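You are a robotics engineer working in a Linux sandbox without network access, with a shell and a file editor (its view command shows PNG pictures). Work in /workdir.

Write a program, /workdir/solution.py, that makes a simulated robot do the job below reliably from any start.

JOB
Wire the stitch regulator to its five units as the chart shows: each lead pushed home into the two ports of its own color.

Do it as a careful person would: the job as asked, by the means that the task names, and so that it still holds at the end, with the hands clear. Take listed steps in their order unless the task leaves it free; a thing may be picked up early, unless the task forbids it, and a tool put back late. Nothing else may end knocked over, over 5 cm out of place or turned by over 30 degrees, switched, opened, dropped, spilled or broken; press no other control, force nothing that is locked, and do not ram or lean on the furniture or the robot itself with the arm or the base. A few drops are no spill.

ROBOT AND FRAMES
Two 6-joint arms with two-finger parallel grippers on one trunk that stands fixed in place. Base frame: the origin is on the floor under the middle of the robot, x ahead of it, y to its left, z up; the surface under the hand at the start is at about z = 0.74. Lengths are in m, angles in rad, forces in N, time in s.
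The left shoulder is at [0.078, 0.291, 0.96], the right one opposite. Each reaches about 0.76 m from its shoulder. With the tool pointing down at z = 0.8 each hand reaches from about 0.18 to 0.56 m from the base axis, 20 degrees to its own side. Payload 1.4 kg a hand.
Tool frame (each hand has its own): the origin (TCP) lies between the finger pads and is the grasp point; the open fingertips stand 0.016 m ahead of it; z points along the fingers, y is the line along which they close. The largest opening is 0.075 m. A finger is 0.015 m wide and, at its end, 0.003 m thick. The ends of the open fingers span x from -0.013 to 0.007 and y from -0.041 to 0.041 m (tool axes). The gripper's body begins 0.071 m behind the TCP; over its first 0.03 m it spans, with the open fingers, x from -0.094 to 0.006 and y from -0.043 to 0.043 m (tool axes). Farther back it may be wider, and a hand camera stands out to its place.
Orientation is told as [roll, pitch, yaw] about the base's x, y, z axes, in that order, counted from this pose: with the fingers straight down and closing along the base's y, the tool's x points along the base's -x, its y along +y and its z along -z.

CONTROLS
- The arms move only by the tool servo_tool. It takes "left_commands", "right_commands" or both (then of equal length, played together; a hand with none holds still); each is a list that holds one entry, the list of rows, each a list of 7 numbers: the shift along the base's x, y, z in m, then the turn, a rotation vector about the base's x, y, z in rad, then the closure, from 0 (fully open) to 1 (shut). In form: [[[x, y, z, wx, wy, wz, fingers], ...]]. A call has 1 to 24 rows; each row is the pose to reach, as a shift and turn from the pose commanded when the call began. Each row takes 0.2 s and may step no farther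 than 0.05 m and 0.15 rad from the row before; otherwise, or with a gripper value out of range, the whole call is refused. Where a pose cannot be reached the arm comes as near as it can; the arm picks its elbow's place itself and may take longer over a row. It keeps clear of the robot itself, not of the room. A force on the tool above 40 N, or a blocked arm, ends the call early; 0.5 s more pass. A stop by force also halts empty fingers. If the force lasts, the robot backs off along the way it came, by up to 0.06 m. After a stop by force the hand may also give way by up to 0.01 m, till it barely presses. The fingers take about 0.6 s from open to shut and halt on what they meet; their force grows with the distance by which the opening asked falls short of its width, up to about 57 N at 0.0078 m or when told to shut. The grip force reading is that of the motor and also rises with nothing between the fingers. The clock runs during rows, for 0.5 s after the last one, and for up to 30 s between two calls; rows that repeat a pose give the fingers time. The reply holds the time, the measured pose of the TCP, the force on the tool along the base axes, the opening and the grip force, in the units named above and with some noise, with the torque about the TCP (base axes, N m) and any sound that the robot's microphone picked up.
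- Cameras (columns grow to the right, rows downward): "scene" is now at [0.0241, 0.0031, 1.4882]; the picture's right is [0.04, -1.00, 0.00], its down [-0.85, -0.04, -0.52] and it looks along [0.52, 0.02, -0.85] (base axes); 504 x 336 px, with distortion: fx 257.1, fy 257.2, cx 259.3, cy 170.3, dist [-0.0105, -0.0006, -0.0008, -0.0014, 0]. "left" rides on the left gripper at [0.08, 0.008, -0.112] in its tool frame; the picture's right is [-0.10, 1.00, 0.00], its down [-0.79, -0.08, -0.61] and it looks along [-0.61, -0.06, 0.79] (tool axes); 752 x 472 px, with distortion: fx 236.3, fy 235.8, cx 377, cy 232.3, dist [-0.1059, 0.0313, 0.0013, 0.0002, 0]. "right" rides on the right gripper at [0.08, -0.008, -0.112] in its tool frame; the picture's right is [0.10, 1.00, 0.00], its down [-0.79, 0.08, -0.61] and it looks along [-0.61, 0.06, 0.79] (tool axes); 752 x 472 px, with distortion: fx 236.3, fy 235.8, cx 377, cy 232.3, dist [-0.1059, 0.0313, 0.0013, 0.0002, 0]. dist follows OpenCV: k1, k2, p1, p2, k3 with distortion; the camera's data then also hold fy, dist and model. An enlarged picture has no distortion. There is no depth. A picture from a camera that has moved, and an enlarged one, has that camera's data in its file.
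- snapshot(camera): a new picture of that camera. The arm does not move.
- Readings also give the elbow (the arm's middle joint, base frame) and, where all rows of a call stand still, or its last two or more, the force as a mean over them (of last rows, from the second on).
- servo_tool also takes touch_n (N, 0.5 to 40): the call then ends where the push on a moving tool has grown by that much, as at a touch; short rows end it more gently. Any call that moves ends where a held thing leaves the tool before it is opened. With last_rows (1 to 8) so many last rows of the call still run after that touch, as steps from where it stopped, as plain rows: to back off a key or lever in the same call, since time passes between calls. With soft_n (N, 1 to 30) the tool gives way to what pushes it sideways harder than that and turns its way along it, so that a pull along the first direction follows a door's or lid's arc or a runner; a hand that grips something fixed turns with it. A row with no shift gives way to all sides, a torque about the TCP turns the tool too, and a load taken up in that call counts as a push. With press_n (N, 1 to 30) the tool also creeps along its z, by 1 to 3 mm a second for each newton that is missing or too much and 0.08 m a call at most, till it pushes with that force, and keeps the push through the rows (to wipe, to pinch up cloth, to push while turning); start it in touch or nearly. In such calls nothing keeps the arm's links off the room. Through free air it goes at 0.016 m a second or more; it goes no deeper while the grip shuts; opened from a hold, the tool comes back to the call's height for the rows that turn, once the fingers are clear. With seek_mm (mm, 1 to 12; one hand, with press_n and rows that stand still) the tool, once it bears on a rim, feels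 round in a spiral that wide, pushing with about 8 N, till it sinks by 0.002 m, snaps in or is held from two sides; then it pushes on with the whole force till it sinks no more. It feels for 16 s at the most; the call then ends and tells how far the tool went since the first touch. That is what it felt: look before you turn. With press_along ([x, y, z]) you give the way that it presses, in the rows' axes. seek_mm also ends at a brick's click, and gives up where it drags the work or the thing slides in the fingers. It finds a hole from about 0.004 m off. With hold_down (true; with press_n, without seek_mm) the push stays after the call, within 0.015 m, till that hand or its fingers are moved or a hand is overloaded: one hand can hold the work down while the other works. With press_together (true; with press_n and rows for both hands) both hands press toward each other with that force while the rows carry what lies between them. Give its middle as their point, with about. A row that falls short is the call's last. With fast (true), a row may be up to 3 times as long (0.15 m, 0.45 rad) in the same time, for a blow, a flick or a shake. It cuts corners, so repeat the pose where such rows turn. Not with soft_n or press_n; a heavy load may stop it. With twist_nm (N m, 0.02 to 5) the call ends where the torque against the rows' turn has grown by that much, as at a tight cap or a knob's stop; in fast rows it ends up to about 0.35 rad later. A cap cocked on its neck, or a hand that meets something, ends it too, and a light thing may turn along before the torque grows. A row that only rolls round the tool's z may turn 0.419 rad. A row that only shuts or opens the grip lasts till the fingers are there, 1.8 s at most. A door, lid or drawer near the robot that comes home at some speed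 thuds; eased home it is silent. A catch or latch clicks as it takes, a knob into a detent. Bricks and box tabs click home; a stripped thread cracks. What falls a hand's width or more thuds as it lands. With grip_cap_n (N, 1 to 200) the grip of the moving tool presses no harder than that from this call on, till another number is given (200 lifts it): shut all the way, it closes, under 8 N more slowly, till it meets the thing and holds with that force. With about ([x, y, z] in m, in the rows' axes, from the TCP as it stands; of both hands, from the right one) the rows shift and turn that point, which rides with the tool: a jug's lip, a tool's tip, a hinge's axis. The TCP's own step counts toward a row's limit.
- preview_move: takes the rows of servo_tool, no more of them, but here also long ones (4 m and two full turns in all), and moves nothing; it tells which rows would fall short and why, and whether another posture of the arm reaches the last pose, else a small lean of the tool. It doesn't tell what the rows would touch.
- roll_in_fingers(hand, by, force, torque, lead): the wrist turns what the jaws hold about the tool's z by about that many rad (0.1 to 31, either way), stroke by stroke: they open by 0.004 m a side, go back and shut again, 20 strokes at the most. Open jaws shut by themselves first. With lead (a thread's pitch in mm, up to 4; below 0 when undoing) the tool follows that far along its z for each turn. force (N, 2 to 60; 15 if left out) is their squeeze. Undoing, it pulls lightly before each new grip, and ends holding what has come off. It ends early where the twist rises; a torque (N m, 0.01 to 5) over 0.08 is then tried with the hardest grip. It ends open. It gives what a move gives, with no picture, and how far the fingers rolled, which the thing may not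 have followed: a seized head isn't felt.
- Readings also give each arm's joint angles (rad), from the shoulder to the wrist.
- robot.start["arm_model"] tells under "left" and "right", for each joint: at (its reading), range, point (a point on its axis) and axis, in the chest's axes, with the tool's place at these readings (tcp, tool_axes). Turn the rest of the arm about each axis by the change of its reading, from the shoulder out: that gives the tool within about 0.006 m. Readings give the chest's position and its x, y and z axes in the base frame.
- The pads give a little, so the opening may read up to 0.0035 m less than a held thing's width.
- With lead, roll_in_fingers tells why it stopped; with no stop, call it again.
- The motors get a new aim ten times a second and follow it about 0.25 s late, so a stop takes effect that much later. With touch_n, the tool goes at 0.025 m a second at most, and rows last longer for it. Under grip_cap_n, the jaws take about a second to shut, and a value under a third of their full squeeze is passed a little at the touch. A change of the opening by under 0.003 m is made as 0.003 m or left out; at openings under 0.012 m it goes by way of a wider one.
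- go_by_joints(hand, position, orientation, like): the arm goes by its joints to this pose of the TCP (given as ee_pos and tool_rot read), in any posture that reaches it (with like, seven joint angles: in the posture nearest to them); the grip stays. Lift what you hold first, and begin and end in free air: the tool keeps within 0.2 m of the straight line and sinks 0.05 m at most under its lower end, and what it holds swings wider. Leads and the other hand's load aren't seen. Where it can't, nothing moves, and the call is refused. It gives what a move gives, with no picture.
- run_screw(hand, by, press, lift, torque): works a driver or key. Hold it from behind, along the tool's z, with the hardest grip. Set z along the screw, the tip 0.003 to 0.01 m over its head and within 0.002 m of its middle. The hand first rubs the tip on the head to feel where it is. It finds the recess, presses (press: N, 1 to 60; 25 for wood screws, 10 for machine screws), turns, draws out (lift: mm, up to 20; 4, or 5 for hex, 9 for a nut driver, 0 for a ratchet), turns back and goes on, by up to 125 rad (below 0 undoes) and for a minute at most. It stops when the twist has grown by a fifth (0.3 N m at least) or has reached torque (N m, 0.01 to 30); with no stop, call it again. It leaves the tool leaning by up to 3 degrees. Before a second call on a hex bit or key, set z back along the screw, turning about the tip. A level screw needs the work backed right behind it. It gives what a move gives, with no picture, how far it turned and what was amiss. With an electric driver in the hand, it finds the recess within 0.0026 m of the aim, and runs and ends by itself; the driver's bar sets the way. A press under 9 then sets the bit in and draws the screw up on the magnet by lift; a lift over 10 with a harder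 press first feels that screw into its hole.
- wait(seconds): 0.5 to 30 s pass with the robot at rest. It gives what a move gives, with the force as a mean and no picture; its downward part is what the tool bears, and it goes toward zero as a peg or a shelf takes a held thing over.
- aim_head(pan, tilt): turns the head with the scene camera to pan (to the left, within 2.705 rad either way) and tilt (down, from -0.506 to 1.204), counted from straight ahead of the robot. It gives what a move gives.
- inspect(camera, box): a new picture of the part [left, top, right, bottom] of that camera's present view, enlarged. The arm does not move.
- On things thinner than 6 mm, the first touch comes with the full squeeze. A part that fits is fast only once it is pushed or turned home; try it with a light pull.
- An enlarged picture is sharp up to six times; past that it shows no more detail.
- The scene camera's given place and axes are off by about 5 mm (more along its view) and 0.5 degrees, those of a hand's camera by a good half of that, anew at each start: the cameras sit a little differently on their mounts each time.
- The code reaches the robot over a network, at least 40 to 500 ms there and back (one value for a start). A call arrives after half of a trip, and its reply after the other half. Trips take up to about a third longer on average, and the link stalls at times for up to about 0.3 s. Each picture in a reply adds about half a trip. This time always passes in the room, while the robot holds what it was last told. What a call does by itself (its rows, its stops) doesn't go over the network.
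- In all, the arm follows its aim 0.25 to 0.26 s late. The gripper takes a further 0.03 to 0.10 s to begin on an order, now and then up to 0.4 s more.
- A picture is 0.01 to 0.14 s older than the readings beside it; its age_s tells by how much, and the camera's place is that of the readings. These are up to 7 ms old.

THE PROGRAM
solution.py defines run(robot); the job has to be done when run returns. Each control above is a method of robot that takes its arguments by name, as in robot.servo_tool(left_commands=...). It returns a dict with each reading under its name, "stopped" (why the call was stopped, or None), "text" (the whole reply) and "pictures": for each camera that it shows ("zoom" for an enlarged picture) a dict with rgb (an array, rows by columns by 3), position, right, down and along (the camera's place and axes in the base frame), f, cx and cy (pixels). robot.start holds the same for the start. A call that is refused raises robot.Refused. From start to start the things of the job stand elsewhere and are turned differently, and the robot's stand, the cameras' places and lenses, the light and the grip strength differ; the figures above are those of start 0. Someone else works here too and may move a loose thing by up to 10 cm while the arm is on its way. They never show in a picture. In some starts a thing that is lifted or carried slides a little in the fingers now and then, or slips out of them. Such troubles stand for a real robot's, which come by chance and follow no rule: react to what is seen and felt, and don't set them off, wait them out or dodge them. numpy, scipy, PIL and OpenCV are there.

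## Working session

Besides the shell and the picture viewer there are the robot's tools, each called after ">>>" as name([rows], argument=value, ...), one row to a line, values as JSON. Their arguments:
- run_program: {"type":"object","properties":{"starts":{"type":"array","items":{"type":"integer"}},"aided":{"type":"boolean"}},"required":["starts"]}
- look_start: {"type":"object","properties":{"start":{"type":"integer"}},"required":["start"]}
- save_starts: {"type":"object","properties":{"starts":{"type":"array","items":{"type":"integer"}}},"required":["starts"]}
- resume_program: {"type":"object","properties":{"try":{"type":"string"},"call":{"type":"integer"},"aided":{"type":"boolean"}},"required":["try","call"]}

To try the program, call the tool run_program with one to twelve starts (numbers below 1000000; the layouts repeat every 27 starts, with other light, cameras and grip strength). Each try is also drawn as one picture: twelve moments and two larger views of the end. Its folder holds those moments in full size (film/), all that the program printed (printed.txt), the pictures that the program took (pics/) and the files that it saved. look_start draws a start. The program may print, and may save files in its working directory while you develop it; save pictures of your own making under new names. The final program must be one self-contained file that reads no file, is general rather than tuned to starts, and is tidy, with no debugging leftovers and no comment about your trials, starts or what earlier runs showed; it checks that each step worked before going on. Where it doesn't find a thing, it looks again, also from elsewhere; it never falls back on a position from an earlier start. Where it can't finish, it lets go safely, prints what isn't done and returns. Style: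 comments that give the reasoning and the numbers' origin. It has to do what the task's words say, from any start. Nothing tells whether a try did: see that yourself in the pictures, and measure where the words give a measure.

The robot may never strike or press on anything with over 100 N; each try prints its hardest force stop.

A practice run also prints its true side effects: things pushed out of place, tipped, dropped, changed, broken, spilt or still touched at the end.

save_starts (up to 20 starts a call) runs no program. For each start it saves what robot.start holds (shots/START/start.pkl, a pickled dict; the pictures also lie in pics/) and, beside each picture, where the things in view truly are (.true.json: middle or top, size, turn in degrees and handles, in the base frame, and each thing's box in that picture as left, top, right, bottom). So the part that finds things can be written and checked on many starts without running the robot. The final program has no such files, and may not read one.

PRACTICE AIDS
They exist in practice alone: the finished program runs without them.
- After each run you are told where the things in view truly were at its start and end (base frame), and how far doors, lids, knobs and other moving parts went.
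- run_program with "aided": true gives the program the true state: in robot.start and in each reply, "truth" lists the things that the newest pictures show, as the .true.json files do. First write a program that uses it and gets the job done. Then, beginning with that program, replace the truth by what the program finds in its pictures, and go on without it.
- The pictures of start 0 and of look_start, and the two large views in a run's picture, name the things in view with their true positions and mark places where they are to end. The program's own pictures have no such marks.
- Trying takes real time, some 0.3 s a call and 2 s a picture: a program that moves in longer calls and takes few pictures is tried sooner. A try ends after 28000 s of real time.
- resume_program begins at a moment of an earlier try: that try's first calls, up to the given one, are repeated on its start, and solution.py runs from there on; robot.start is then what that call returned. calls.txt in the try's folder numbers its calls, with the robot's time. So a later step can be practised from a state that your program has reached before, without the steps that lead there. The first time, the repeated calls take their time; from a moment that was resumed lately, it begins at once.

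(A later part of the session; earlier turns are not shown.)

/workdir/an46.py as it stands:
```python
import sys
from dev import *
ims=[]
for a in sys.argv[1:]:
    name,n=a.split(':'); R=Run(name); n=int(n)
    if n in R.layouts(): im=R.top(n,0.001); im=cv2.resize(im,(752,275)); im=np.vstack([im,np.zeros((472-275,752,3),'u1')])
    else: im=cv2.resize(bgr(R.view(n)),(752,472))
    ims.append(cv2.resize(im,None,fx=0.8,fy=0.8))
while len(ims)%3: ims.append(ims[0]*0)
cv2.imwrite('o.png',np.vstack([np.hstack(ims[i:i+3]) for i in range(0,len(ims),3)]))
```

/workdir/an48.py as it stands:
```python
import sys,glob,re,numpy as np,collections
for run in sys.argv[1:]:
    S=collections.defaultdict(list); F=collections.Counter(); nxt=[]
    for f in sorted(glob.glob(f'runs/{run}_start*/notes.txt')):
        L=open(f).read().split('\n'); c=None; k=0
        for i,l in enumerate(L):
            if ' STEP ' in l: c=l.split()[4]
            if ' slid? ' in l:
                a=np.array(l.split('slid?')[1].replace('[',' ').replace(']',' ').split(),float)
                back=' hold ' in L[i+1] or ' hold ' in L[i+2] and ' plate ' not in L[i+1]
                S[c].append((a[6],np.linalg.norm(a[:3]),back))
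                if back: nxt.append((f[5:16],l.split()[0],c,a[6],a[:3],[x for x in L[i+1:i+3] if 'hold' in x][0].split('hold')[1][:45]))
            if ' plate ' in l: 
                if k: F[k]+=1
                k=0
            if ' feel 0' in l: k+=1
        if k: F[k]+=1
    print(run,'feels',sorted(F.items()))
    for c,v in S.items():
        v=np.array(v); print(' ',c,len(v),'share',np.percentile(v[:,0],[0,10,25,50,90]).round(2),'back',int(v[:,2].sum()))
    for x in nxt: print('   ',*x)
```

```bash
cd /workdir && cat src/a_geo.py src/c_plug.py src/g_space.py
```

```text
import itertools
from collections import Counter, defaultdict, namedtuple
from contextlib import suppress

import cv2
import numpy as np
from scipy.linalg import block_diag
from scipy.ndimage import gaussian_filter1d, map_coordinates
from scipy.spatial.distance import cdist
from scipy.spatial.transform import Rotation

# ---------------------------------------------------------------------------
# The things of the job, in metres, as measured in enlarged pictures.
# ---------------------------------------------------------------------------
TABLE = 0.74
# The units stand fixed in one row. Each port: its colour and its place along the row,
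# counted to the left from the regulator's middle port.
PORTS = [("black", 0.335), ("yellow", 0.255), ("green", 0.178),
         ("black", 0.100), ("yellow", 0.050), ("green", 0.0), ("blue", -0.050), ("red", -0.100),
         ("blue", -0.205), ("red", -0.315)]
PORT_Z = TABLE + 0.042
PLATE = np.array([0.01505, 0.01355])        # half width and height of a port's plate, inside its white frame
COLOURS = ["black", "yellow", "green", "blue", "red"]

X, Y, Z = np.eye(3)
DOWN = np.diag([-1.0, 1.0, -1.0])           # the tool's axes at roll = pitch = yaw = 0


def turn(vector):
    return cv2.Rodrigues(np.asarray(vector, float))[0]


def turn_of(matrix):
    return Rotation.from_matrix(matrix).as_rotvec()


def unit(vector):
    return vector / np.linalg.norm(vector, axis=-1, keepdims=True)


def wrap(angle):
    return (angle + np.pi) % (2 * np.pi) - np.pi


class Pose:
    """A place p and axes R (as columns). Small changes are 6 numbers: a shift and a turn about p."""

    def __init__(self, p, R):
        self.p, self.R = np.array(p, float), np.array(R, float)

    def __matmul__(self, other):
        return Pose(self.p + self.R @ other.p, self.R @ other.R)

    def __call__(self, points):
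        return np.asarray(points) @ self.R.T + self.p

    def __sub__(self, other):
        return np.r_[self.p - other.p, turn_of(self.R @ other.R.T)]

    def __add__(self, change):
        return Pose(self.p + change[:3], turn(change[3:]) @ self.R)

    def shifted(self, shift):
        return Pose(self.p + shift, self.R)

    def inv(self):
        return Pose(-self.R.T @ self.p, self.R.T)

    def heading(self):
        return np.arctan2(self.R[1, 0], self.R[0, 0])


def level(p, heading):
    return Pose(p, turn(Z * heading))



def aim(p, yaw, pitch):
    """A tool pose: turned by yaw about the vertical, with the fingers leaning forward by pitch."""
    return Pose(p, turn(Z * yaw) @ turn(-Y * pitch) @ DOWN)

# ---------------------------------------------------------------------------
# Plugs. A plug's frame: origin in the middle of its body, x toward its tip, z through its broad face.
# ---------------------------------------------------------------------------
BODY = np.array([0.015, 0.009, 0.0075])     # half sizes of the body, the same for all plugs
ROUNDING = 0.003                            # radius of the body's edges
BOOT = 0.010                                # length of the cone that leads the cable out
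# The metal tip: length, half width, half height. Black and red are round.
TIPS = {"black": (0.010, 0.0028, 0.0028), "yellow": (0.013, 0.0058, 0.004), "green": (0.013, 0.0058, 0.004),
        "blue": (0.009, 0.006, 0.0023), "red": (0.030, 0.0032, 0.0032)}
CORNERS = np.array(list(itertools.product((-1, 1), repeat=3)), float)


def tip_corners(colour):
    length, width, height = TIPS[colour]
    return CORNERS * [length / 2, width, height] + X * (BODY[0] + length / 2)


def boot_corners(length=BOOT):
    width = np.where(CORNERS[:, :1] > 0, 0.004, 0.0022)
    return CORNERS * (X * length / 2 + width * (Y + Z)) - X * (BODY[0] + length / 2)


def covered(uv, outline, margin=0.0):
    hull = cv2.convexHull(np.float32(outline))
    return np.array([cv2.pointPolygonTest(hull, (float(u), float(v)), True) > -margin for u, v in uv], bool)


def body_outline(eye):
    """Points of the body's outline seen from eye, half a millimetre apart, with the outward direction and
    the outline's direction. The body is a core box with a ball rolled round it."""
    core = BODY - ROUNDING
    points, outs, alongs = [], [], []
    for signs in CORNERS:
        corner = signs * core
        ray = unit(corner - eye)
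        across = unit(np.cross(ray, Y if abs(ray[1]) < 0.7 else X))
        for angle in np.arange(0, 2 * np.pi, 0.0005 / ROUNDING):
            out = np.cos(angle) * across + np.sin(angle) * np.cross(ray, across)
            if (out * signs).min() > 0.05:
                points.append(corner + (ROUNDING - 0.0001) * out)       # the corners are cut a little flat
                outs.append(out)
                alongs.append(np.cross(ray, out))
        for axis in np.flatnonzero(signs > 0):
            along = np.eye(3)[axis]
            out = unit(np.cross(along, ray))
            out *= np.sign(out @ signs)
            if (out * signs).min() > -0.02:
                length = 2 * core[axis]
                for t in np.linspace(0, length, int(length * np.linalg.norm(np.cross(along, ray)) / 0.0005) + 2):
                    points.append(corner - t * along + ROUNDING * out)
                    outs.append(out)
                    alongs.append(along)
    return np.array(points), np.array(outs), np.array(alongs)


def plug_edges(view, plug, colour, reach, hidden):
    """Points of the body's outline (plug frame), the pixels found for them and the normals there."""
    eye = plug.inv()(view.pose.p)
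    points, outs, alongs = body_outline(eye)
    uv = view.project(plug(points))
    pixel = view.f[0] / np.linalg.norm(eye)
    free = ~covered(uv, view.project(plug(boot_corners(BOOT + 0.004))), 0.001 * pixel)
    if hidden:
        free &= ~hidden(points, plug(points))
    if eye[0] > 0:
        free &= ~covered(uv, view.project(plug(tip_corners(colour))), 0.0005 * pixel)
    points, outs, alongs = points[free], outs[free], alongs[free]
    offsets = np.arange(-reach, reach + 1e-9, 0.0001)
    lines = points[:, None] + offsets[:, None] * outs[:, None]
    # Each profile is the mean of three side by side, against the grain of the picture.
    uv = np.stack([view.project(plug(lines + s * alongs[:, None])) for s in (-0.0004, 0, 0.0004)])
    rgb = np.log(np.stack([sample(view.rgb[..., c], uv).mean(0) for c in range(3)], -1) + 15)
    slope = gaussian_filter1d(rgb, 1.5, axis=1, order=1)
    if colour == "black":
        has = None
        strength = np.abs(slope.mean(2))
        least = 0.012
    else:
        has = sample(view.map(colour), uv).mean(0)
        fall = np.maximum(-gaussian_filter1d(has, 2.5, axis=1, order=1), 0)
        strength = np.sqrt(np.linalg.norm(slope, axis=2) * fall)
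        least = 0.025
    found, height = strongest(strength * np.exp(-0.5 * (offsets / reach) ** 2), offsets)
    edge = view.project(plug(points + found[:, None] * outs))
    tangent = view.project(plug(points + found[:, None] * outs + 1e-3 * alongs)) - edge
    good = view.inside(uv[1]).all(1) & (height > least)
    return points[good], edge[good], unit(tangent[:, ::-1] * [1, -1] + 1e-9)[good], len(points)


def fit_plug(view, plug, colour, deviations, bands=(0.003, 0.002, 0.001, 0.0007), hidden=None):
    """Refines a plug's pose on its outline. deviations: how far the pose may be off, along and about
    the plug's axes. hidden tells which points to leave out. Returns the pose and the share of the outline
    that fits."""
    def moved(x):
        return plug @ Pose(x[:3], turn(x[3:]))

    prior = information_of(deviations)
    pixel = view.f[0] / np.linalg.norm(plug.p - view.pose.p)
    change = np.zeros(6)
    for band in bands:
        points, edge, normal, count = plug_edges(view, moved(change), colour, band, hidden)
        if len(points) < 10:
            return plug, 0.0
        change, _, error = solve(lambda x: ((view.project(moved(x)(points)) - edge) * normal).sum(1),
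                                 max(0.6, 0.2 * band * pixel), prior, change, 4)
    fit_plug.last = (points, edge, normal, error)  #DBG
    return moved(change), (np.abs(error) < max(0.7, 0.0003 * pixel)).sum() / count


def plane(xs, ys, z):
    return np.stack([*np.meshgrid(xs, ys), np.full((len(ys), len(xs)), z)], -1)


def from_above(view, colour, xs, ys, z, dark=0.7):
    """The picture laid onto a level plane: how much each spot has the lead's colour, and where it is in view."""
    grid = plane(xs, ys, z)
    if colour != "black":
        return view.warp(view.map(colour), grid)
    # Black is what has no colour and less than the share dark of the light of the table round it.
    light, seen = view.warp(view.rgb.max(2), grid)
    light[~seen] = np.median(light[seen]) if seen.any() else 1
    size = int(0.04 / (xs[1] - xs[0])) | 1
    ground = cv2.morphologyEx(cv2.blur(light, (3, 3)), cv2.MORPH_CLOSE, np.ones((size, size)))
    coloured, _ = view.warp(sum(view.map(other) for other in COLOURS[1:]), grid)
    return np.clip(0.5 + (dark - light / (ground + 1)) / 0.3, 0, 1) * np.clip(1 - 3 * coloured, 0, 1), seen


def find_plugs(view, colour, low, high, step=0.001):
    """Plugs of a colour that lie on the table between the corners low and high, as (score, pose), best first."""
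    z = TABLE + BODY[2]
    margin = int(0.06 / step)
    xs, ys = [np.arange(a - margin * step, b + margin * step, step) for a, b in zip(low, high)]
    flat, _ = from_above(view, colour, xs, ys, z)
    disc = cv2.getStructuringElement(cv2.MORPH_ELLIPSE, (int(0.016 / step) | 1,) * 2).astype("f4")
    solid = cv2.GaussianBlur(cv2.filter2D(flat, -1, disc / disc.sum()), (0, 0), 0.004 / step)
    peaks = (solid == cv2.dilate(solid, disc.astype("u1"))) & (solid > 0.45)
    peaks = np.argwhere(peaks[margin:-margin, margin:-margin]) + margin
    half, play = int(0.042 / step), int(0.012 / step)
    found = []
    for k, i in sorted(peaks, key=lambda peak: -solid[tuple(peak)])[:10]:
        middle = np.array([xs[i], ys[k], z])
        window = flat[k - half - play:k + half + play + 1, i - half - play:i + half + play + 1]

        def shape(plug, points):
            rays = plug(points) - view.pose.p
            spots = view.pose.p + rays * ((z - view.pose.p[2]) / rays[:, 2:])
            hull = cv2.convexHull(np.int32(np.round(((spots - middle)[:, :2] / step + half) * 16)))
            return cv2.fillConvexPoly(np.zeros((2 * half + 1,) * 2, "f4"), hull, 1, shift=4)

        best = (0, None)
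        for heading in np.radians(np.arange(0, 360, 7.5)):
            plug = level(middle, heading)
            # The body has the colour and the ring round it has not. The boot and the cable's start,
            # against the same spot before the tip, tell back from front.
            body = shape(plug, CORNERS * (BODY - 0.001))
            tail = shape(plug, boot_corners(BOOT + 0.008) * [1, 0.8, 0.5]) * (1 - body)
            nose = shape(plug, boot_corners(BOOT + 0.008) * [-1, 0.8, 0.5]) * (1 - body)
            ring = shape(plug, CORNERS * (BODY + [0.004, 0.004, 0])) * (1 - shape(plug, CORNERS * BODY)) * (1 - tail)
            pattern = sum(weight * part / max(part.sum(), 1)
                          for weight, part in ((0.75, body), (-0.75, ring), (0.25, tail), (-0.25, nose)))
            _, score, _, spot = cv2.minMaxLoc(cv2.matchTemplate(window, pattern.astype("f4"), cv2.TM_CCORR))
            if score > best[0]:
                best = (score, plug.shifted(np.r_[np.array(spot) - play, 0] * step))
        if best[0] > 0.3:
            found.append(best)
    found.sort(key=lambda item: -item[0])
    return [item for n, item in enumerate(found)
            if all(np.linalg.norm(item[1].p - other.p) > 0.016 for _, other in found[:n])]



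def refine_plug(view, colour, plug, search):
    """A plug's pose in a near view, and how well it fits. It may lie on its side, or tilted on a cable.
    Its outline does not tell back from front, so that stays as given."""
    def score(guess, deviations):
        fit, share = fit_plug(view, guess, colour, deviations)
        # A narrower plug looks like one that is farther off, but none lies below the table.
        return fit, share - max(TABLE + BODY[2] - 0.004 - fit.p[2], 0) / 0.012

    guesses = [plug]
    for _, found in find_plugs(view, colour, plug.p[:2] - 0.03, plug.p[:2] + 0.03, 0.0007)[:2] if search else []:
        guesses.append(level(found.p, found.heading() + np.pi * (np.cos(found.heading() - plug.heading()) < 0)))
        guesses.append(level(found.p, plug.heading()))
    fit, share = max((score(guess, [0.005, 0.005, 0.003, 0.01, 0.01, 0.2]) for guess in guesses), key=lambda item: item[1])
    if share < 0.8:
        flat = [level(guess.p, guess.heading()) for guess in [fit] + guesses[1:2]]
        guesses = [fit] + [pose @ Pose(Z * 0.002, turn(np.array(tilt))) for pose in flat
                           for tilt in ((np.pi / 2, 0, 0), (0.75, 0, 0), (-0.75, 0, 0), (0, 0.25, 0), (0, -0.25, 0))]
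        fit, share = max([(fit, share + 0.1)] + [score(guess, [0.004] * 3 + [0.15, 0.1, 0.1]) for guess in guesses],
                         key=lambda item: item[1])
    return fit, share


# ---------------------------------------------------------------------------
# Room for the hands
# ---------------------------------------------------------------------------
# What stands on and round the table, as boxes (low and high corner) in the row's frame.
FIXTURES = np.array([
    [[0.0, -0.355, -1], [1, 0.375, 0.036]],         # the units
    [[0.010, 0.150, -1], [1, 0.285, 0.078]],        # the encoders' wheels
    [[0.008, -0.262, -1], [1, -0.148, 0.105]],      # the screen
    [[0.080, -0.30, -1], [1, 0.40, 0.40]],          # the chart
    [[-1, -1, -1], [1, -0.535, 1]],                 # the wall on the right
    [[-0.12, 0.51, -1], [1, 1, 0.08]],              # the cone of thread
    [[-0.30, 0.58, -1], [1, 1, 0.35]]])             # the sewing machine
# The robot's own pedestal and shoulders, base frame, with the margin that its controller keeps.
OWN_BODY = np.array([[[-1, -1, 0], [0.160, 1, 0.885]], [[-1, -1, 0], [0.125, 1, 1.0]]])
TABLE_EDGE = -0.28                                  # the table's front edge, row frame
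GRASP_OPENING = 0.036
FINGER_ENDS = np.array([[0.0053, 0, 0.0148], [-0.006, 0, 0.0166]])     # the two corners of a finger's end
# A plug is pushed in with the fingers leaning by this much, port by port: with less, their sloping backs meet
# the unit's upper edge before the plug is home (the screen is the highest); with more, the camera meets the
# table where the plug is picked up.
PLUGGING_PITCH = np.radians([35] * 8 + [38, 35])


def hand_balls():
    """The hand as balls (x, y, z, radius) in the tool's frame: the edges of the fingers, then body and camera."""
    edges = [((0.0053, 0.022, 0.0148), (0.006, 0.035, -0.071)), ((-0.006, 0.022, 0.0166), (-0.094, 0.035, -0.064))]
    fingers = [np.linspace(a, b, 12) * [1, side, 1] for a, b in edges for side in (1, -1)]
    body = itertools.product((-0.094, -0.044, 0.006), (-0.05, 0, 0.05), (-0.071, -0.101))
    return np.vstack([np.c_[np.vstack(fingers), np.zeros(48)], [(*point, 0.002) for point in body],
                      [0.08, 0, -0.112, 0.032], [0.04, 0, -0.125, 0.02], [-0.044, 0, -0.14, 0.04]])


HAND_BALLS = hand_balls()


def grasp_pose(plug, backward, pitch):
    """The tool's pose on a plug that lies on the table. Forward, the tip points away from the hand's camera
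    and the body's front stays free, as needed for plugging in. Backward, it can only be turned and moved.
    The fingers end 4 mm over the plug's underside, which is a cable's thickness."""
    R = aim(np.zeros(3), np.pi * backward, pitch).R
    ends = FINGER_ENDS @ R.T
    corner = X * (0.004 if backward else -0.010) + Z * (0.004 - BODY[2] + ends[0, 2] - ends[:, 2].min())
    tool = plug @ Pose(corner - ends[0], R)
    lowest = min(tool(FINGER_ENDS + Y * side * GRASP_OPENING / 2)[:, 2].min() for side in (1, -1))
    return tool.shifted(Z * max(TABLE + 0.002 - lowest, 0))


def park_pose(hand):
    """High and to the side, where the arm hides nothing of the table from the head."""
    return aim([0.29, 0.30 * hand.side, 1.09], 0, np.radians(30))


def ports_of(colour):
    return [number for number, port in enumerate(PORTS) if port[0] == colour]


def gap(points, radii, boxes):
    """The least distance between balls and boxes."""
    outside = np.maximum(boxes[:, 0] - points[:, None], points[:, None] - boxes[:, 1])
    return (np.linalg.norm(np.maximum(outside, 0), axis=2) + np.minimum(outside.max(2), 0) - radii[:, None]).min()


class Space:
    def __init__(self, row):
        self.row = row
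        self.filled = set()                         # numbers of the ports that have their plug
        self.snapped = set()                        # and of those where it was heard to snap in
        self.first_seen = {}                        # by port and pose of the head: how far its plug seemed from home
        self.tippings = defaultdict(list)           # by colour: in which sense and where a plug was tipped over

    def fill(self, number):
        self.filled.add(number)
        self.first_seen[number] = {}

    def vacate(self, number):
        self.filled.discard(number)
        self.snapped.discard(number)

    def empty(self, colour):
        return [number for number in ports_of(colour) if number not in self.filled]

    def port(self, number):
        return self.row @ level([0, PORTS[number][1], 0], 0)

    def home(self, number):
        """The pose of a plug that is home: its body rests against the plate."""
        return self.port(number) @ level([-BODY[0], 0, 0], 0)

    def clearance(self, hand, q):
        tool, joints, _ = hand.chain(q + hand.offsets(q))
        points = np.vstack([tool(HAND_BALLS[:, :3]), joints[3:5], np.linspace(joints[2], joints[3], 4)[:3]])
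        points = self.row.inv()(points + hand.errors[10:])
        radii = np.r_[HAND_BALLS[:, 3], [0.05] * 5]
        plugs = [[[-0.04, PORTS[n][1] - 0.009, -0.008], [0, PORTS[n][1] + 0.009, 0.008]] for n in self.filled]
        other = self.row.inv()([0.24, -0.30 * hand.side, 1.2]) + np.array([[-0.13, -0.06, -0.13], [0.13, 0.06, 0.2]])
        over_table = (points[:, 2] + PORT_Z - TABLE - radii)[48:]       # the fingers are meant to come near it
        tool, joints, _ = hand.chain(q)             # the controller goes by the readings
        own = gap(np.vstack([tool(HAND_BALLS[48:, :3]), joints[3:]]), np.r_[HAND_BALLS[48:, 3], [0.06] * 3], OWN_BODY)
        return min(gap(points, radii, np.array([*FIXTURES, *plugs, other])), over_table.min(), own)

    def allows(self, hand, tool, margin):
        """Whether the hand can take this pose and the one 35 mm above it, with a margin (1: ample, 0: none)."""
        q = None
        for pose in (tool, tool.shifted(Z * 0.035)):
            q = hand.joints_for(pose, q)
            if hand.room(q) < 0.025 + 0.07 * margin or self.clearance(hand, q) < 0.001 + 0.006 * margin:
                return False
        return True

    def ways(self, hand, goal, height, start):
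        """Paths up to a height, across and down to the goal: the plainest first, then higher ones, ones that
        keep farther from the row, one that rises last and one that swings by the joints."""
        now = hand.true_at(start)
        for higher, back in ((0, 0), (0, 0.05), (0.04, 0), (0.04, 0.05), (0.09, 0), (0.09, 0.06)):
            a, b = [pose.shifted(Z * max(height + higher - pose.p[2], 0)) for pose in (now, goal)]
            limit = max(a.p[0], b.p[0]) - back
            yield hand.path(a, *[pose.shifted(X * min(limit - pose.p[0], 0)) for pose in (a, b)], b, goal, start=start)
        a, b = [pose.shifted(Z * max(height - pose.p[2], 0)) for pose in (now, goal)]
        if b.p[2] > a.p[2] + 0.05:
            yield hand.path(a, b.shifted(Z * (a.p[2] - b.p[2])), goal, start=start)
        up = hand.path(a, start=start) or [start]
        across = hand.swing(b, up[-1])
        if across and min(hand.true_at(q).p[2] for q in across) > height - 0.02:
            down = hand.path(goal, start=across[-1])
            yield down and up + across + down

    def route(self, hand, goal, height, start=None):
        """The first of those paths that is free, or None."""
        start = hand.q if start is None else start
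        least = min(0.004, self.clearance(hand, start) - 0.002)
        return next((path for path in self.ways(hand, goal, height, start)
                     if path and all(self.clearance(hand, q) > least for q in path[:-1])), None)

    def way_out(self, hand):
        """A path to the parking place: a free one, else the one with the most room."""
        goal, height = park_pose(hand), PORT_Z + 0.08
        paths = (path for path in self.ways(hand, goal, height, hand.q) if path)
        return self.route(hand, goal, height) or max(paths, key=lambda path: min(self.clearance(hand, q) for q in path),
                                                     default=hand.swing(goal, hand.q))
```

```bash
cd /workdir && cat src/e_hand.py src/d_fingers.py src/f_room.py
```

```text
# ---------------------------------------------------------------------------
# An arm with its hand and camera
# ---------------------------------------------------------------------------
JOINTS = [0, 1, 3, 4, 5, 6]                 # the readings' third joint is a dummy
# A moving joint trails its command by this much (rad), its friction over its stiffness.
FRICTION = np.array([0.004, 0.0112, 0.0092, 0.0075, 0.009, 0.006])


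class Setback(Exception):
    """A step did not work out; the text says how."""


class Hand:
    """All poses that go in and out are true ones, in the frame of the table and the row of ports. The
    difference to the readings (joint offsets, sag, the stand) is learnt from each picture of the row."""

    def __init__(self, robot, name, model):
        self.robot, self.name, self.side = robot, name, 1 if name == "left" else -1
        chest = np.array(robot.start["chest position"])
        self.home_q = np.array(model["at"])[JOINTS]
        self.limits = np.array(model["range"])[JOINTS]
        self.points = np.array(model["point"])[JOINTS] + chest
        self.axes = unit(np.array(model["axis"])[JOINTS])
        u, _, v = np.linalg.svd(np.array(model["tool_axes"]).T)
        self.home = Pose(model["tcp"] + chest, u @ v)
        self.told_mount = Pose([0.08, 0.0078 * self.side, -0.1116],
                               turn([-0.4962, -0.5471, 1.6016] if self.side > 0 else [-0.5327, -0.4841, 1.4156]))
        self.mount, self.camera = self.told_mount, Camera(robot, name)
        # Errors: 6 joint offsets, the give of 4 joints under the arm's weight (rad per N m), the stand's shift.
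        self.errors = np.r_[np.zeros(6), 0.001, 0.005, 0.005, 0.005, np.zeros(3)]
        self.doubt = np.diag(np.r_[0.02, 0.015, 0.02, 0.03, 0.03, 0.04, 0.001, 0.003, 0.01, 0.015, 0.010, 0.008, 0.003] ** 2)
        self.rest = self.sighted = np.zeros(6)
        self.pull = np.zeros(6)             # what a cable's pull adds to the lag of the soft wrist joints
        self.opening = OPENING
        self.update(robot.start)
        self.command = self.reading
        self.heard = ""

    # --- kinematics ---
    def chain(self, q):
        """The tool's pose at joint angles q, and each joint's point and axis."""
        R, shift, points, axes = np.eye(3), np.zeros(3), [], []
        for point, axis, angle in zip(self.points, self.axes, q - self.home_q):
            points.append(R @ point + shift)
            axes.append(R @ axis)
            R = R @ turn(axis * angle)
            shift = points[-1] - R @ point
        return Pose(shift, R) @ self.home, np.array(points), np.array(axes)

    def jacobian(self, q, at=None):
        tool, points, axes = self.chain(q)
        return np.vstack([np.cross(axes, (tool.p if at is None else at) - points).T, axes.T])

    def invert(self, tool, q):
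        """Joint angles near q for a pose in the arm's own frame (limits aside), and how far they miss it."""
        scale = np.array([1, 1, 1, 0.2, 0.2, 0.2])
        for _ in range(30):
            now, points, axes = self.chain(q)
            miss = (tool - now) * scale
            if np.linalg.norm(miss) < 2e-5:
                break
            J = np.vstack([np.cross(axes, now.p - points).T, 0.2 * axes.T])
            step = J.T @ np.linalg.solve(J @ J.T + 1e-5 * np.eye(6), miss)
            q = q + step * min(1, 0.5 / np.abs(step).max())
            q[2] = max(q[2], 0.2)               # keeps the elbow on its side of the stretched arm
        return q, np.linalg.norm(miss)

    def error_terms(self, q):
        """How each of the first ten errors shows in the joint angles at q. The masses are rough."""
        tool, points, axes = self.chain(q)
        masses = [(1.2, points[1:3].mean(0)), (1.0, points[2:4].mean(0)), (0.45, points[4]), (0.4, points[5]),
                  (0.8, tool([-0.035, 0, -0.11]))]
        loads = [sum(9.81 * m * np.cross(Z, at - points[j]) @ axes[j] for m, at in masses[max(j - 1, 0):])
                 for j in range(6)]
        return np.hstack([np.eye(6), np.diag(loads)[:, 1:5]])

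    def offsets(self, q):
        """True joint angles less the readings. What the model left over at the last sighting counts nearby."""
        return self.error_terms(q) @ self.errors[:10] + self.rest * np.exp(-np.sum((q - self.sighted) ** 2) / 0.5)

    def true_at(self, q):
        return self.chain(q + self.offsets(q))[0].shifted(self.errors[10:])

    def joints_for(self, tool, q=None):
        """The joint readings at which the tool truly has this pose, or None if it is out of reach."""
        if q is None:
            # Start from a middle posture that faces the spot, with the wrist rolled the short way.
            facing = np.arctan2(*(tool.p - self.points[0])[1::-1])
            roll = wrap(np.arctan2(-tool.R[0, 1], tool.R[1, 1]) - facing)
            q = np.array([-self.side * facing, 0.6, 1.7, 0.4, 1.57, self.side * roll])
        q, miss = self.invert(tool.shifted(-self.errors[10:]), q)
        return q - self.offsets(q - self.offsets(q)) if miss < 1e-4 else None

    def room(self, q):
        """How far (rad) the posture is from the nearest joint limit or the stretched elbow."""
        return -1 if q is None else min((q - self.limits[:, 0]).min(), (self.limits[:, 1] - q).min(), q[2] - 0.45)

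    # --- state ---
    def update(self, reply):
        self.reading = Pose(reply[self.name + "_ee_pos"],
                            Rotation.from_euler("xyz", reply[self.name + "_tool_rot"]).as_matrix() @ DOWN)
        self.q = self.invert(self.reading, np.array(reply[self.name + "_joint angles"])[JOINTS])[0]
        self.force = np.array(reply[self.name + "_contact_force"])
        self.width = reply[self.name + "_gripper_width"]

    @property
    def tool(self):
        return self.true_at(self.q)

    @property
    def lag(self):
        return self.invert(self.command, self.q)[0] - self.q

    def look(self, at=None, zoom=1):
        """A new picture, whole or enlarged round a point; its pose is the best guess of the true one."""
        view = self.camera.whole() if zoom == 1 else self.camera.enlarged(self.tool @ self.mount, at, zoom)
        self.reading = view.told @ self.told_mount.inv()
        self.q = self.invert(self.reading, self.q)[0]
        view.pose = self.tool @ self.mount
        return view

    def sight_row(self, view, row):
        """Fits the row in a picture of this hand, sets the picture's pose and learns from it (a Kalman step).
        Returns the count of fitting points at each port, or None."""
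        J = np.hstack([self.jacobian(self.q, view.pose.p) @ self.error_terms(self.q), np.eye(6)[:, :3]])
        unsteady = np.diag(np.r_[[0.0015] * 3, [0.005] * 3] ** 2)     # what the errors' model leaves over
        spread = J @ self.doubt @ J.T + unsteady
        unsure = np.trace(spread[3:, 3:]) > 0.02 ** 2
        fit = fit_row(view, row, spread) if np.abs(self.q - self.sighted).max() < 0.1 else None
        fit = fit or fit_row(view, row, 4 * spread, 0.045 if unsure else 0.015)
        if fit is None:
            return None
        change, information, fits = fit
        view.pose = view.pose + change
        self.rest = np.zeros(6)
        if np.abs(self.q - self.sighted).max() > 0.1:       # nearer by, the picture tells nothing new of the model
            gain = self.doubt @ J.T @ np.linalg.inv(spread)
            self.errors = self.errors + gain @ (view.pose - self.tool @ self.mount)
            left = np.linalg.inv(np.linalg.inv(spread) + information)
            self.doubt = self.doubt - gain @ (spread - left) @ gain.T
        self.sighted = self.q
        self.rest = np.linalg.solve(self.jacobian(self.q, view.pose.p), view.pose - self.tool @ self.mount)
        return fits

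    # --- motion ---
    def send(self, aims, fast=False):
        """Plays aims (joint angles as commanded), a row each, or more where the step is longer than a row
        may be. Returns why it stopped, or None."""
        closure = float(np.clip(1 - self.opening / OPENING, 0, 1))
        poses, last = [], self.command
        for aim in aims:
            pose = self.chain(aim)[0]
            step = pose - last
            count = int(max(np.linalg.norm(step[:3]) / 0.048, np.linalg.norm(step[3:]) / 0.145) / (3 if fast else 1)) + 1
            poses += [last + step * (n + 1) / count for n in range(count)]
            last = pose
        self.heard = ""
        while poses:
            # A call takes 24 rows; none of them may turn by half a circle from its start.
            count = 24 if all(np.linalg.norm((pose - self.command)[3:]) < 3 for pose in poses[:24]) else 20
            rows = [[*map(float, pose - self.command), closure] for pose in poses[:count]]
            try:
                reply = self.robot.servo_tool(**{self.name + "_commands": [rows]}, fast=fast)
            except self.robot.Refused as refusal:
                return f"refused: {refusal}"
            self.update(reply)
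            self.heard += str(reply.get("heard") or "")
            self.command, poses = poses[:count][-1], poses[count:]
            if reply["stopped"] or "out of reach" in reply["text"]:
                self.reset_command()
                return reply["stopped"] or "out of reach"
        return None

    def follow(self, path, touching=False):
        """Moves through joint readings, easing into the last. Each joint is led by the lag of its friction,
        on the side it moves to. What the wrist misses in free air is made up for in the next move."""
        before = path[-2] if len(path) > 1 else self.q
        path = path[:-1] + [before + t * (path[-1] - before) for t in (0.65, 0.92, 1)]
        lag, last, aims = self.pull + np.clip(self.lag - self.pull, -FRICTION, FRICTION), self.q, []
        for q in path:
            moves = np.abs(q - last) > 0.0006
            lag, last = np.where(moves, self.pull + np.sign(q - last) * FRICTION, lag), np.where(moves, q, last)
            aims.append(q + lag)
        why = self.send(aims)
        if why:
            raise Setback(why)
        if not touching:
            self.pull[3:] = np.clip(self.pull + 0.7 * (path[-1] - self.q), -0.02, 0.02)[3:]

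    def path(self, *goals, step=0.04, start=None):
        """Joint readings along straight lines through the goals, or None if part of it is out of reach."""
        path, q = [], self.q if start is None else start
        for goal in goals:
            now, end = self.true_at(q), self.joints_for(goal)
            if self.room(end) < -0.1:
                return None
            if path and np.linalg.norm(goal - now) < 0.001:
                continue
            # The turn about the vertical goes the way that the wrist's roll allows, even if it is the long way.
            spin = self.side * ((end[5] - end[0]) - (q[5] - q[0]))
            spin += wrap(np.arctan2(-goal.R[0, 1], goal.R[1, 1]) - np.arctan2(-now.R[0, 1], now.R[1, 1]) - spin)
            tilt = turn_of(turn(-Z * spin) @ goal.R @ now.R.T)
            count = int(max(np.linalg.norm(goal.p - now.p) / step, np.hypot(spin, np.linalg.norm(tilt)) / 0.125)) + 1
            for t in np.arange(1, count + 1) / count:
                q = self.joints_for(Pose(now.p + t * (goal.p - now.p), turn(Z * spin * t) @ turn(tilt * t) @ now.R), q)
                if q is None or (q < self.limits[:, 0] + 0.01).any() or (q > self.limits[:, 1] - 0.01).any():
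                    return None
                path.append(q)
        return path

    def swing(self, goal, start):
        """Joint readings that go evenly from start to those of the goal, or None if that is out of reach."""
        end = self.joints_for(goal)
        return list(np.linspace(start, end, int(np.abs(end - start).max() / 0.09) + 2)[1:]) if self.room(end) > 0 else None

    def move(self, *goals, step=0.04, touching=False):
        path = self.path(*goals, step=step)
        if path is None:
            raise Setback("out of reach")
        self.follow(path, touching)

    def grip(self, opening):
        self.opening = opening
        return self.send([self.q + self.lag] * 2)

    def reset_command(self):
        """Rows count from the commanded pose, which a stop of either arm leaves unknown. Naming a pose
        outright mends that."""
        pose = self.command = self.reading
        angles = Rotation.from_matrix(pose.R @ DOWN).as_euler("xyz")
        with suppress(self.robot.Refused):
            self.update(self.robot.go_by_joints(hand=self.name, position=pose.p.tolist(), orientation=angles.tolist(),
                                                like=np.insert(self.q, 2, 0).tolist()))

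# ---------------------------------------------------------------------------
# The hand's own fingers tell where its camera really sits.
# ---------------------------------------------------------------------------
OPENING = 0.075
FINGERTIP = np.array([0.0053, 0.0015, 0.0148])  # tool frame, of a shut finger: the corner that is nearest the camera


def finger_outline(side):
    """The open fingers' ends as their camera sees them: points and outward directions, tool frame.
    side is +1 for the left hand, whose camera sits toward the tool's +y, and -1 for the right."""
    points, outs = [], []
    for sign in (1, -1):
        pad = 6.0 if sign == side else 7.2      # more of the far finger's pad is in view
        lines = [((5.5, -26), (1.2, -2)), ((0.4, -0.1), (-0.4, -0.1)), ((-2.2, -2.3), (-pad, -17.4))]   # mm
        for a, b in np.array(lines):
            t = np.linspace(0, 1, max(5, int(np.linalg.norm(b - a))))[:, None]
            flat, (dy, dz) = 0.001 * (a + t * (b - a)), unit(b - a)
            points.append((FINGERTIP + Y * OPENING / 2 + np.c_[0 * t, flat]) * [1, sign, 1])
            outs.append(np.tile([0, dz * sign, -dy], (len(t), 1)))
    return np.vstack(points), np.vstack(outs)


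def fit_fingers(view, tool, side):
    """The true pose of the tool, given one that may be some mm off, and the share of the outline that fits."""
    points, outs = finger_outline(side)
    light = np.log(cv2.GaussianBlur(view.rgb.max(2), (0, 0), 0.7) + 15)

    def contrast(shifts):
        inner, outer = [sample(light, view.project(tool(shifts[:, None] + points + s * outs))) for s in (-0.001, 0.001)]
        return np.clip(outer - inner, 0, 0.5).mean(1)

    span = np.arange(-0.010, 0.0101, 0.0007)
    eye = unit(tool.inv()(view.pose.p))
    shifts = np.array([a * Y + b * unit(np.cross(Y, eye)) + c * eye for a in span for b in span for c in (-0.004, 0, 0.004)])
    change = np.r_[shifts[contrast(shifts).argmax()], 0, 0, 0]

    def moved(x):
        return tool @ Pose(x[:3], turn(x[3:]))

    for band in (0.0015, 0.001, 0.0007):
        offsets = np.arange(-band, band + 1e-9, 0.0001)
        uv = view.project(moved(change)(points[:, None] + offsets[:, None] * outs[:, None]))
        found, rise = strongest(gaussian_filter1d(sample(light, uv), 1.5, axis=1, order=1), offsets)
        spot = points + found[:, None] * outs
        edge = view.project(moved(change)(spot))
        normal = unit((view.project(moved(change)(spot + 1e-3 * np.cross(outs, X))) - edge)[:, ::-1] * [1, -1])
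        good = rise > 0.02
        change, _, error = solve(lambda x: ((view.project(moved(x)(points)) - edge) * normal).sum(1)[good], 0.6,
                                 information_of([0.004] * 3, [0.001] * 3), change, 4)
    return moved(change), (np.abs(error) < 1.0).sum() / len(points)


# ---------------------------------------------------------------------------
# The head's camera: where the row stands, and where the plugs lie
# ---------------------------------------------------------------------------
HEAD_POSES = [(0, 0.95), (0, 0.85), (0.12, 1.05), (-0.12, 1.0)]     # pan, tilt


def search_row(view):
    """The row's rough pose: the level one, facing the robot, that puts most colour onto its plates."""
    xs, ys, headings = np.meshgrid(np.arange(0.42, 0.68, 0.004), np.arange(-0.3, 0.3, 0.004), np.radians(np.arange(-12, 13, 1.5)))
    score = 0
    for colour, along in PORTS:
        if colour != "black":
            image = cv2.GaussianBlur(view.map(colour), (0, 0), 1.5)
            spots = np.stack([xs - along * np.sin(headings), ys + along * np.cos(headings), 0 * xs + PORT_Z], -1)
            score = score + np.minimum(sample(image, view.project(spots)), 0.7)
    best = np.unravel_index(score.argmax(), score.shape)
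    return level([xs[best], ys[best], PORT_Z], headings[best]) if score[best] > 2.0 else None


class Head:
    """The scene camera. Its own small error of pose is learnt together with the row's pose."""

    def __init__(self, robot):
        self.robot, self.camera, self.error = robot, Camera(robot, "scene"), np.zeros(6)
        self.aimed = None

    def aim(self, number):
        pose = HEAD_POSES[number % len(HEAD_POSES)]
        if pose != self.aimed:
            self.robot.aim_head(pan=pose[0], tilt=pose[1])
            self.aimed = pose
            self.look()

    def look(self, at=None, zoom=1):
        view = self.camera.whole() if zoom == 1 else self.camera.enlarged(self.camera.lens.told + self.error, at, zoom)
        view.pose = view.told + self.error
        return view

    def find_row(self):
        row = search_row(self.camera.lens)
        if row is None:
            return None
        views = [self.look(row([0, along, 0]), 4) for along in (0.13, -0.14)]
        sights = [(view, *plate_spots(view, row, 0.015)) for view in views]
        if min(len(points) for _, points, _ in sights) < 3:
            return None

        def moved(x):
            return level(row.p + np.r_[x[6:8], 0], row.heading() + x[8])

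        def misses(x):
            return np.concatenate([(view.project(moved(x)(row.inv()(points)), view.told + x[:6]) - spots).ravel()
                                   for view, points, spots in sights])

        # The camera is specified to about 5 mm and half a degree.
        x, _, error = solve(misses, 1.0, information_of([0.005] * 3, [0.009] * 3, 0.05, 0.05, 0.2), steps=10)
        self.error = x[:6]
        return moved(x) if np.median(np.abs(error)) < 1.5 else None
```

```bash
cd /workdir && for r in runs/044_start*; do n=$(basename $r); echo "== $n steps $(grep -c STEP $r/notes.txt) tip $(grep -c tipping $r/notes.txt) repush $(grep -c 'STEP 0.0' $r/notes.txt)"; done; python3 an48.py 044 | tail -20; for s in 88 89; do python3 brief.py 044_start$s | cut -c1-150; done
```

```text
== 044_start81 steps 18 tip 0 repush 0
== 044_start82 steps 23 tip 0 repush 0
== 044_start83 steps 50 tip 29 repush 5
== 044_start84 steps 22 tip 0 repush 0
== 044_start85 steps 19 tip 0 repush 0
== 044_start86 steps 20 tip 0 repush 0
== 044_start87 steps 21 tip 1 repush 0
== 044_start88 steps 26 tip 1 repush 5
== 044_start89 steps 23 tip 0 repush 0
== 044_start90 steps 19 tip 0 repush 0
== 044_start91 steps 17 tip 0 repush 0
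== 044_start92 steps 18 tip 0 repush 0
044 feels [(1, 108), (2, 12), (3, 2), (4, 1), (6, 10)]
  red 27 share [0.76 0.87 1.   1.   1.  ] back 1
  yellow 21 share [0.78 0.96 1.   1.   1.  ] back 0
  black 25 share [0.84 0.87 0.92 0.97 1.  ] back 0
  green 27 share [0.78 0.87 0.92 1.   1.  ] back 4
  blue 26 share [0.69 0.74 0.83 0.98 1.  ] back 0
    044_start81 384 green 1.0 [-0.3  0.3 -1.8]  [-0.9  0.1 -0.8] [ 0.5 -3.2  0. ] 1.0 0.0169
    044_start89 55 red 1.0 [-0.1  0.1 -1.3]  [-0.5 -0.  -0.7] [ 0.3 -2.8 -0.1] 1.0 0.0169
    044_start89 318 green 0.86 [ 0.  -1.6  1.8]  [1.  0.1 0. ] [-0.2  0.2 -0. ] 1.0 0.0169
    044_start89 416 green 0.88 [ 0.  -0.7  2.6]  [ 0.1  0.2 -0.1] [ 0.1  0.  -0. ] 0.98 0.016
    044_start89 423 green 0.91 [ 0.  -0.7  2.7]  [-0.6 -0.2  0. ] [-0.  -0.1 -0. ] 0.97 0.016
   [9] bla(-117,335 155) bla(-81,411 155) bla(-28,436 192) yel(-116,92 184) yel(-109,8 185) gre(-223,54 194) gre(-204,-29 194) blu(-105,-206 178) blu(
9 3.5 left black (-117,335 155) B 15 -> (-77,207 285) g   [35] bla(-100,201 267) 
35 0.8 left black (-100,201 267) A 35 ->  3 g t2.7 f P P! P   [71] bla(-92,396 100) 
71 0.5 left black (-92,396 100) A 35 ->  0 g t2.1 f P! P   [105]  
105 4.4 left blue (-103,-122 178) B 15 -> (-162,-81 105) g   [121] blu(-160,-86 139) blu(-105,-208 169) 
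121 2.9 right blue (-160,-86 139) A 20 -> (-145,-89 104) 6 g g t-1.6 f f f f f f t-1.1 f f f f f f t-1.1 f f f f f f P! P   [281]  
281 3.3 right blue (-106,-208 169) B 3 -> (-80,-230 300) g   [298] blu(-89,-246 273) 
298 2.4 right blue (-89,-246 273) A 20 -> (-124,-226 295) 8 g g g t-3.7 f f P! P   [350]  
350 4.3 right red (-96,-290 152) B 15 -> (-182,-207 90) g   [366] red(-176,-213 122) red(-137,-365 167) 
366 2.8 right red (-176,-213 122) A 20 -> (-157,-214 91) 7 g g t1.9 f P P P P! P   [413] red(-151,-364 210) 
413 2.8 right red (-151,-364 210) B -12 -> (-80,-320 300) g   [429] red(-83,-327 297) 
429 0.4 right red (-83,-327 297) A 35 ->  9 g t1.5 f P P! P   [467]  
467 5.3 right yellow (-109,8 185) B 15 -> (-156,-94 255) g   [483] yel(-153,-88 213) yel(-143,90 148) 
483 2.6 left yellow (-153,-88 213) A 20 -> (-183,-88 250) 1 g g t-3.2 f P! P   [526] yel(-148,108 195) 
526 4.1 left yellow (-148,108 195) B -12 -> (-170,99 270) g   [542] yel(-156,88 217) 
542 2.3 left yellow (-156,88 217) A 3 -> (-156,118 252) 4 g TIP   [559] yel(-54,114 285) 
559 5.8 left yellow (-54,114 285) A 42 -> (-170,99 270) g   [575] yel(-117,125 281) 
575 0.0 left black (-16,100 360) A 35 ->  3 g P P P   [597]  
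597 2.0 left yellow (-117,125 280) A 35 ->  4 **  the fingers did not get round the plug   [616]  
616 3.5 left yellow (-119,123 281) A 35 ->  4 g t-16.9 t0.5 f f f f f f t0.8 f P P! P   [706] bla(-67,310 50) 
706 0.0 left black (-15,335 360) A 35 ->  0 **  the plug lies otherwise than planned   [713]  
713 0.0 left black (-15,100 360) A 35 ->  3 g **  the fingers do not hold the plug alone   [728]  
728 0.0 left black (-15,100 360) A 35 ->  3 g **  the fingers do not hold the plug alone   [743]  
743 0.0 left black (-15,100 360) A 35 ->  3 g P P P   [766]  
766 1.8 left black (-67,310 54) A 35 ->  0 g t1.4 f P! P   [800]  
800 2.1 left green (-204,-29 194) A -12 -> (-174,-29 235) 2 g g t1.4 f f P! P   [845] gre(-225,59 244) 
845 2.0 left green (-225,59 244) A 35 ->  5 g t1.6 f P! P   [879]  

   [9] bla(-235,278 182) bla(-235,362 182) yel(-196,224 183) yel(-192,140 183) gre(-119,74 185) gre(-114,-10 184) blu(-212,-134 211) blu(-167,-205 212
9 4.2 right red (-108,-270 175) B 3 -> (-82,-224 75) g   [36] red(-122,-362 140) red(-80,-231 108) 
36 2.3 right red (-80,-231 108) A 20 -> (-80,-261 81) 7 g g t1.4 f P P! P   [86] red(-200,-345 222) 
86 1.7 right red (-200,-345 222) A -25 -> (-200,-345 291) 9 g g t1.8 f P P! P   [131]  
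131 3.7 right green (-113,-10 184) B 15 -> (-205,-76 255) g   [147] gre(-204,-70 231) 
147 1.2 left green (-204,-70 231) A 35 ->  2 g t1. f P! P   [191] gre(-121,97 213) 
191 2.8 left green (-121,97 213) A 3 -> (-91,67 287) 5 g g t-2.2 f P! P g g **  the plug did not go in   [256] bla(-45,496 197) yel(-222,141 154) yel(
256 2.7 left green (-130,92 346) A 35 ->  5 **  the plug lies otherwise than planned   [263]  
263 3.2 right green (-130,92 347) A 35 ->  5 g t3.7 f f f f f f t3.8 f f f f f f t2.4 f P P **  the plug did not go in   [387] yel(-220,138 146) gre(-
387 4.8 left green (-131,81 344) A 35 ->  5 **  the plug lies otherwise than planned   [394]  
394 5.4 right green (-131,81 344) A 35 ->  5 g t4.1 f f f f f f t4.6 f f f f f f **  the plug did not go in   [513]  
513 6.4 left green (-132,82 351) A 35 ->  5 g t1. f P! P   [547] bla(-46,495 197) 
547 4.2 left blue (-212,-134 212) B 15 -> (-154,5 90) **  no free way   [552]  
552 4.7 right blue (-167,-206 212) B -12 -> (-152,-318 300) g   [568] blu(-153,-318 273) 
568 1.8 right blue (-153,-318 273) A 35 ->  6 g t1.2 f f P! P   [606] blu(-232,-133 263) 
606 4.1 left blue (-232,-133 263) A 35 -> (-190,-241 285) g   [622] blu(-184,-235 281) 
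622 0.8 right blue (-184,-235 281) A 38 ->  8 g t1.2 f P! P   [656]  
656 3.6 left yellow (-199,218 146) B 3 -> (-72,255 60) g   [672] yel(-223,137 135) yel(-80,256 68) 
672 0.3 left yellow (-80,256 68) A 35 ->  1 g t1. f f P! P   [711] yel(-235,143 150) 
711 3.7 left yellow (-235,143 150) B 3 -> (-190,64 255) g   [729] yel(-215,57 240) 
729 1.4 left yellow (-215,57 240) A 35 ->  4 g t0.8 f P! P   [764]  
764 3.2 left black (-235,278 182) B -12 -> (-165,145 270) g   [780] bla(-164,151 244) 
780 1.0 left black (-164,151 244) A 35 ->  3 g t1.3 f P! P   [813] bla(-244,355 140) 
813 2.0 left black (-244,355 140) A -25 -> (-214,385 105) 0 g g t1.8 f P P! P   [854]  
```

```bash
cd /workdir && python3 an46.py 044_start83:425 044_start83:441 044_start83:505 044_start83:520 044_start83:563 044_start83:579 044_start83:596 044_start83:566 044_start83:599
```

```text
(no output)
```

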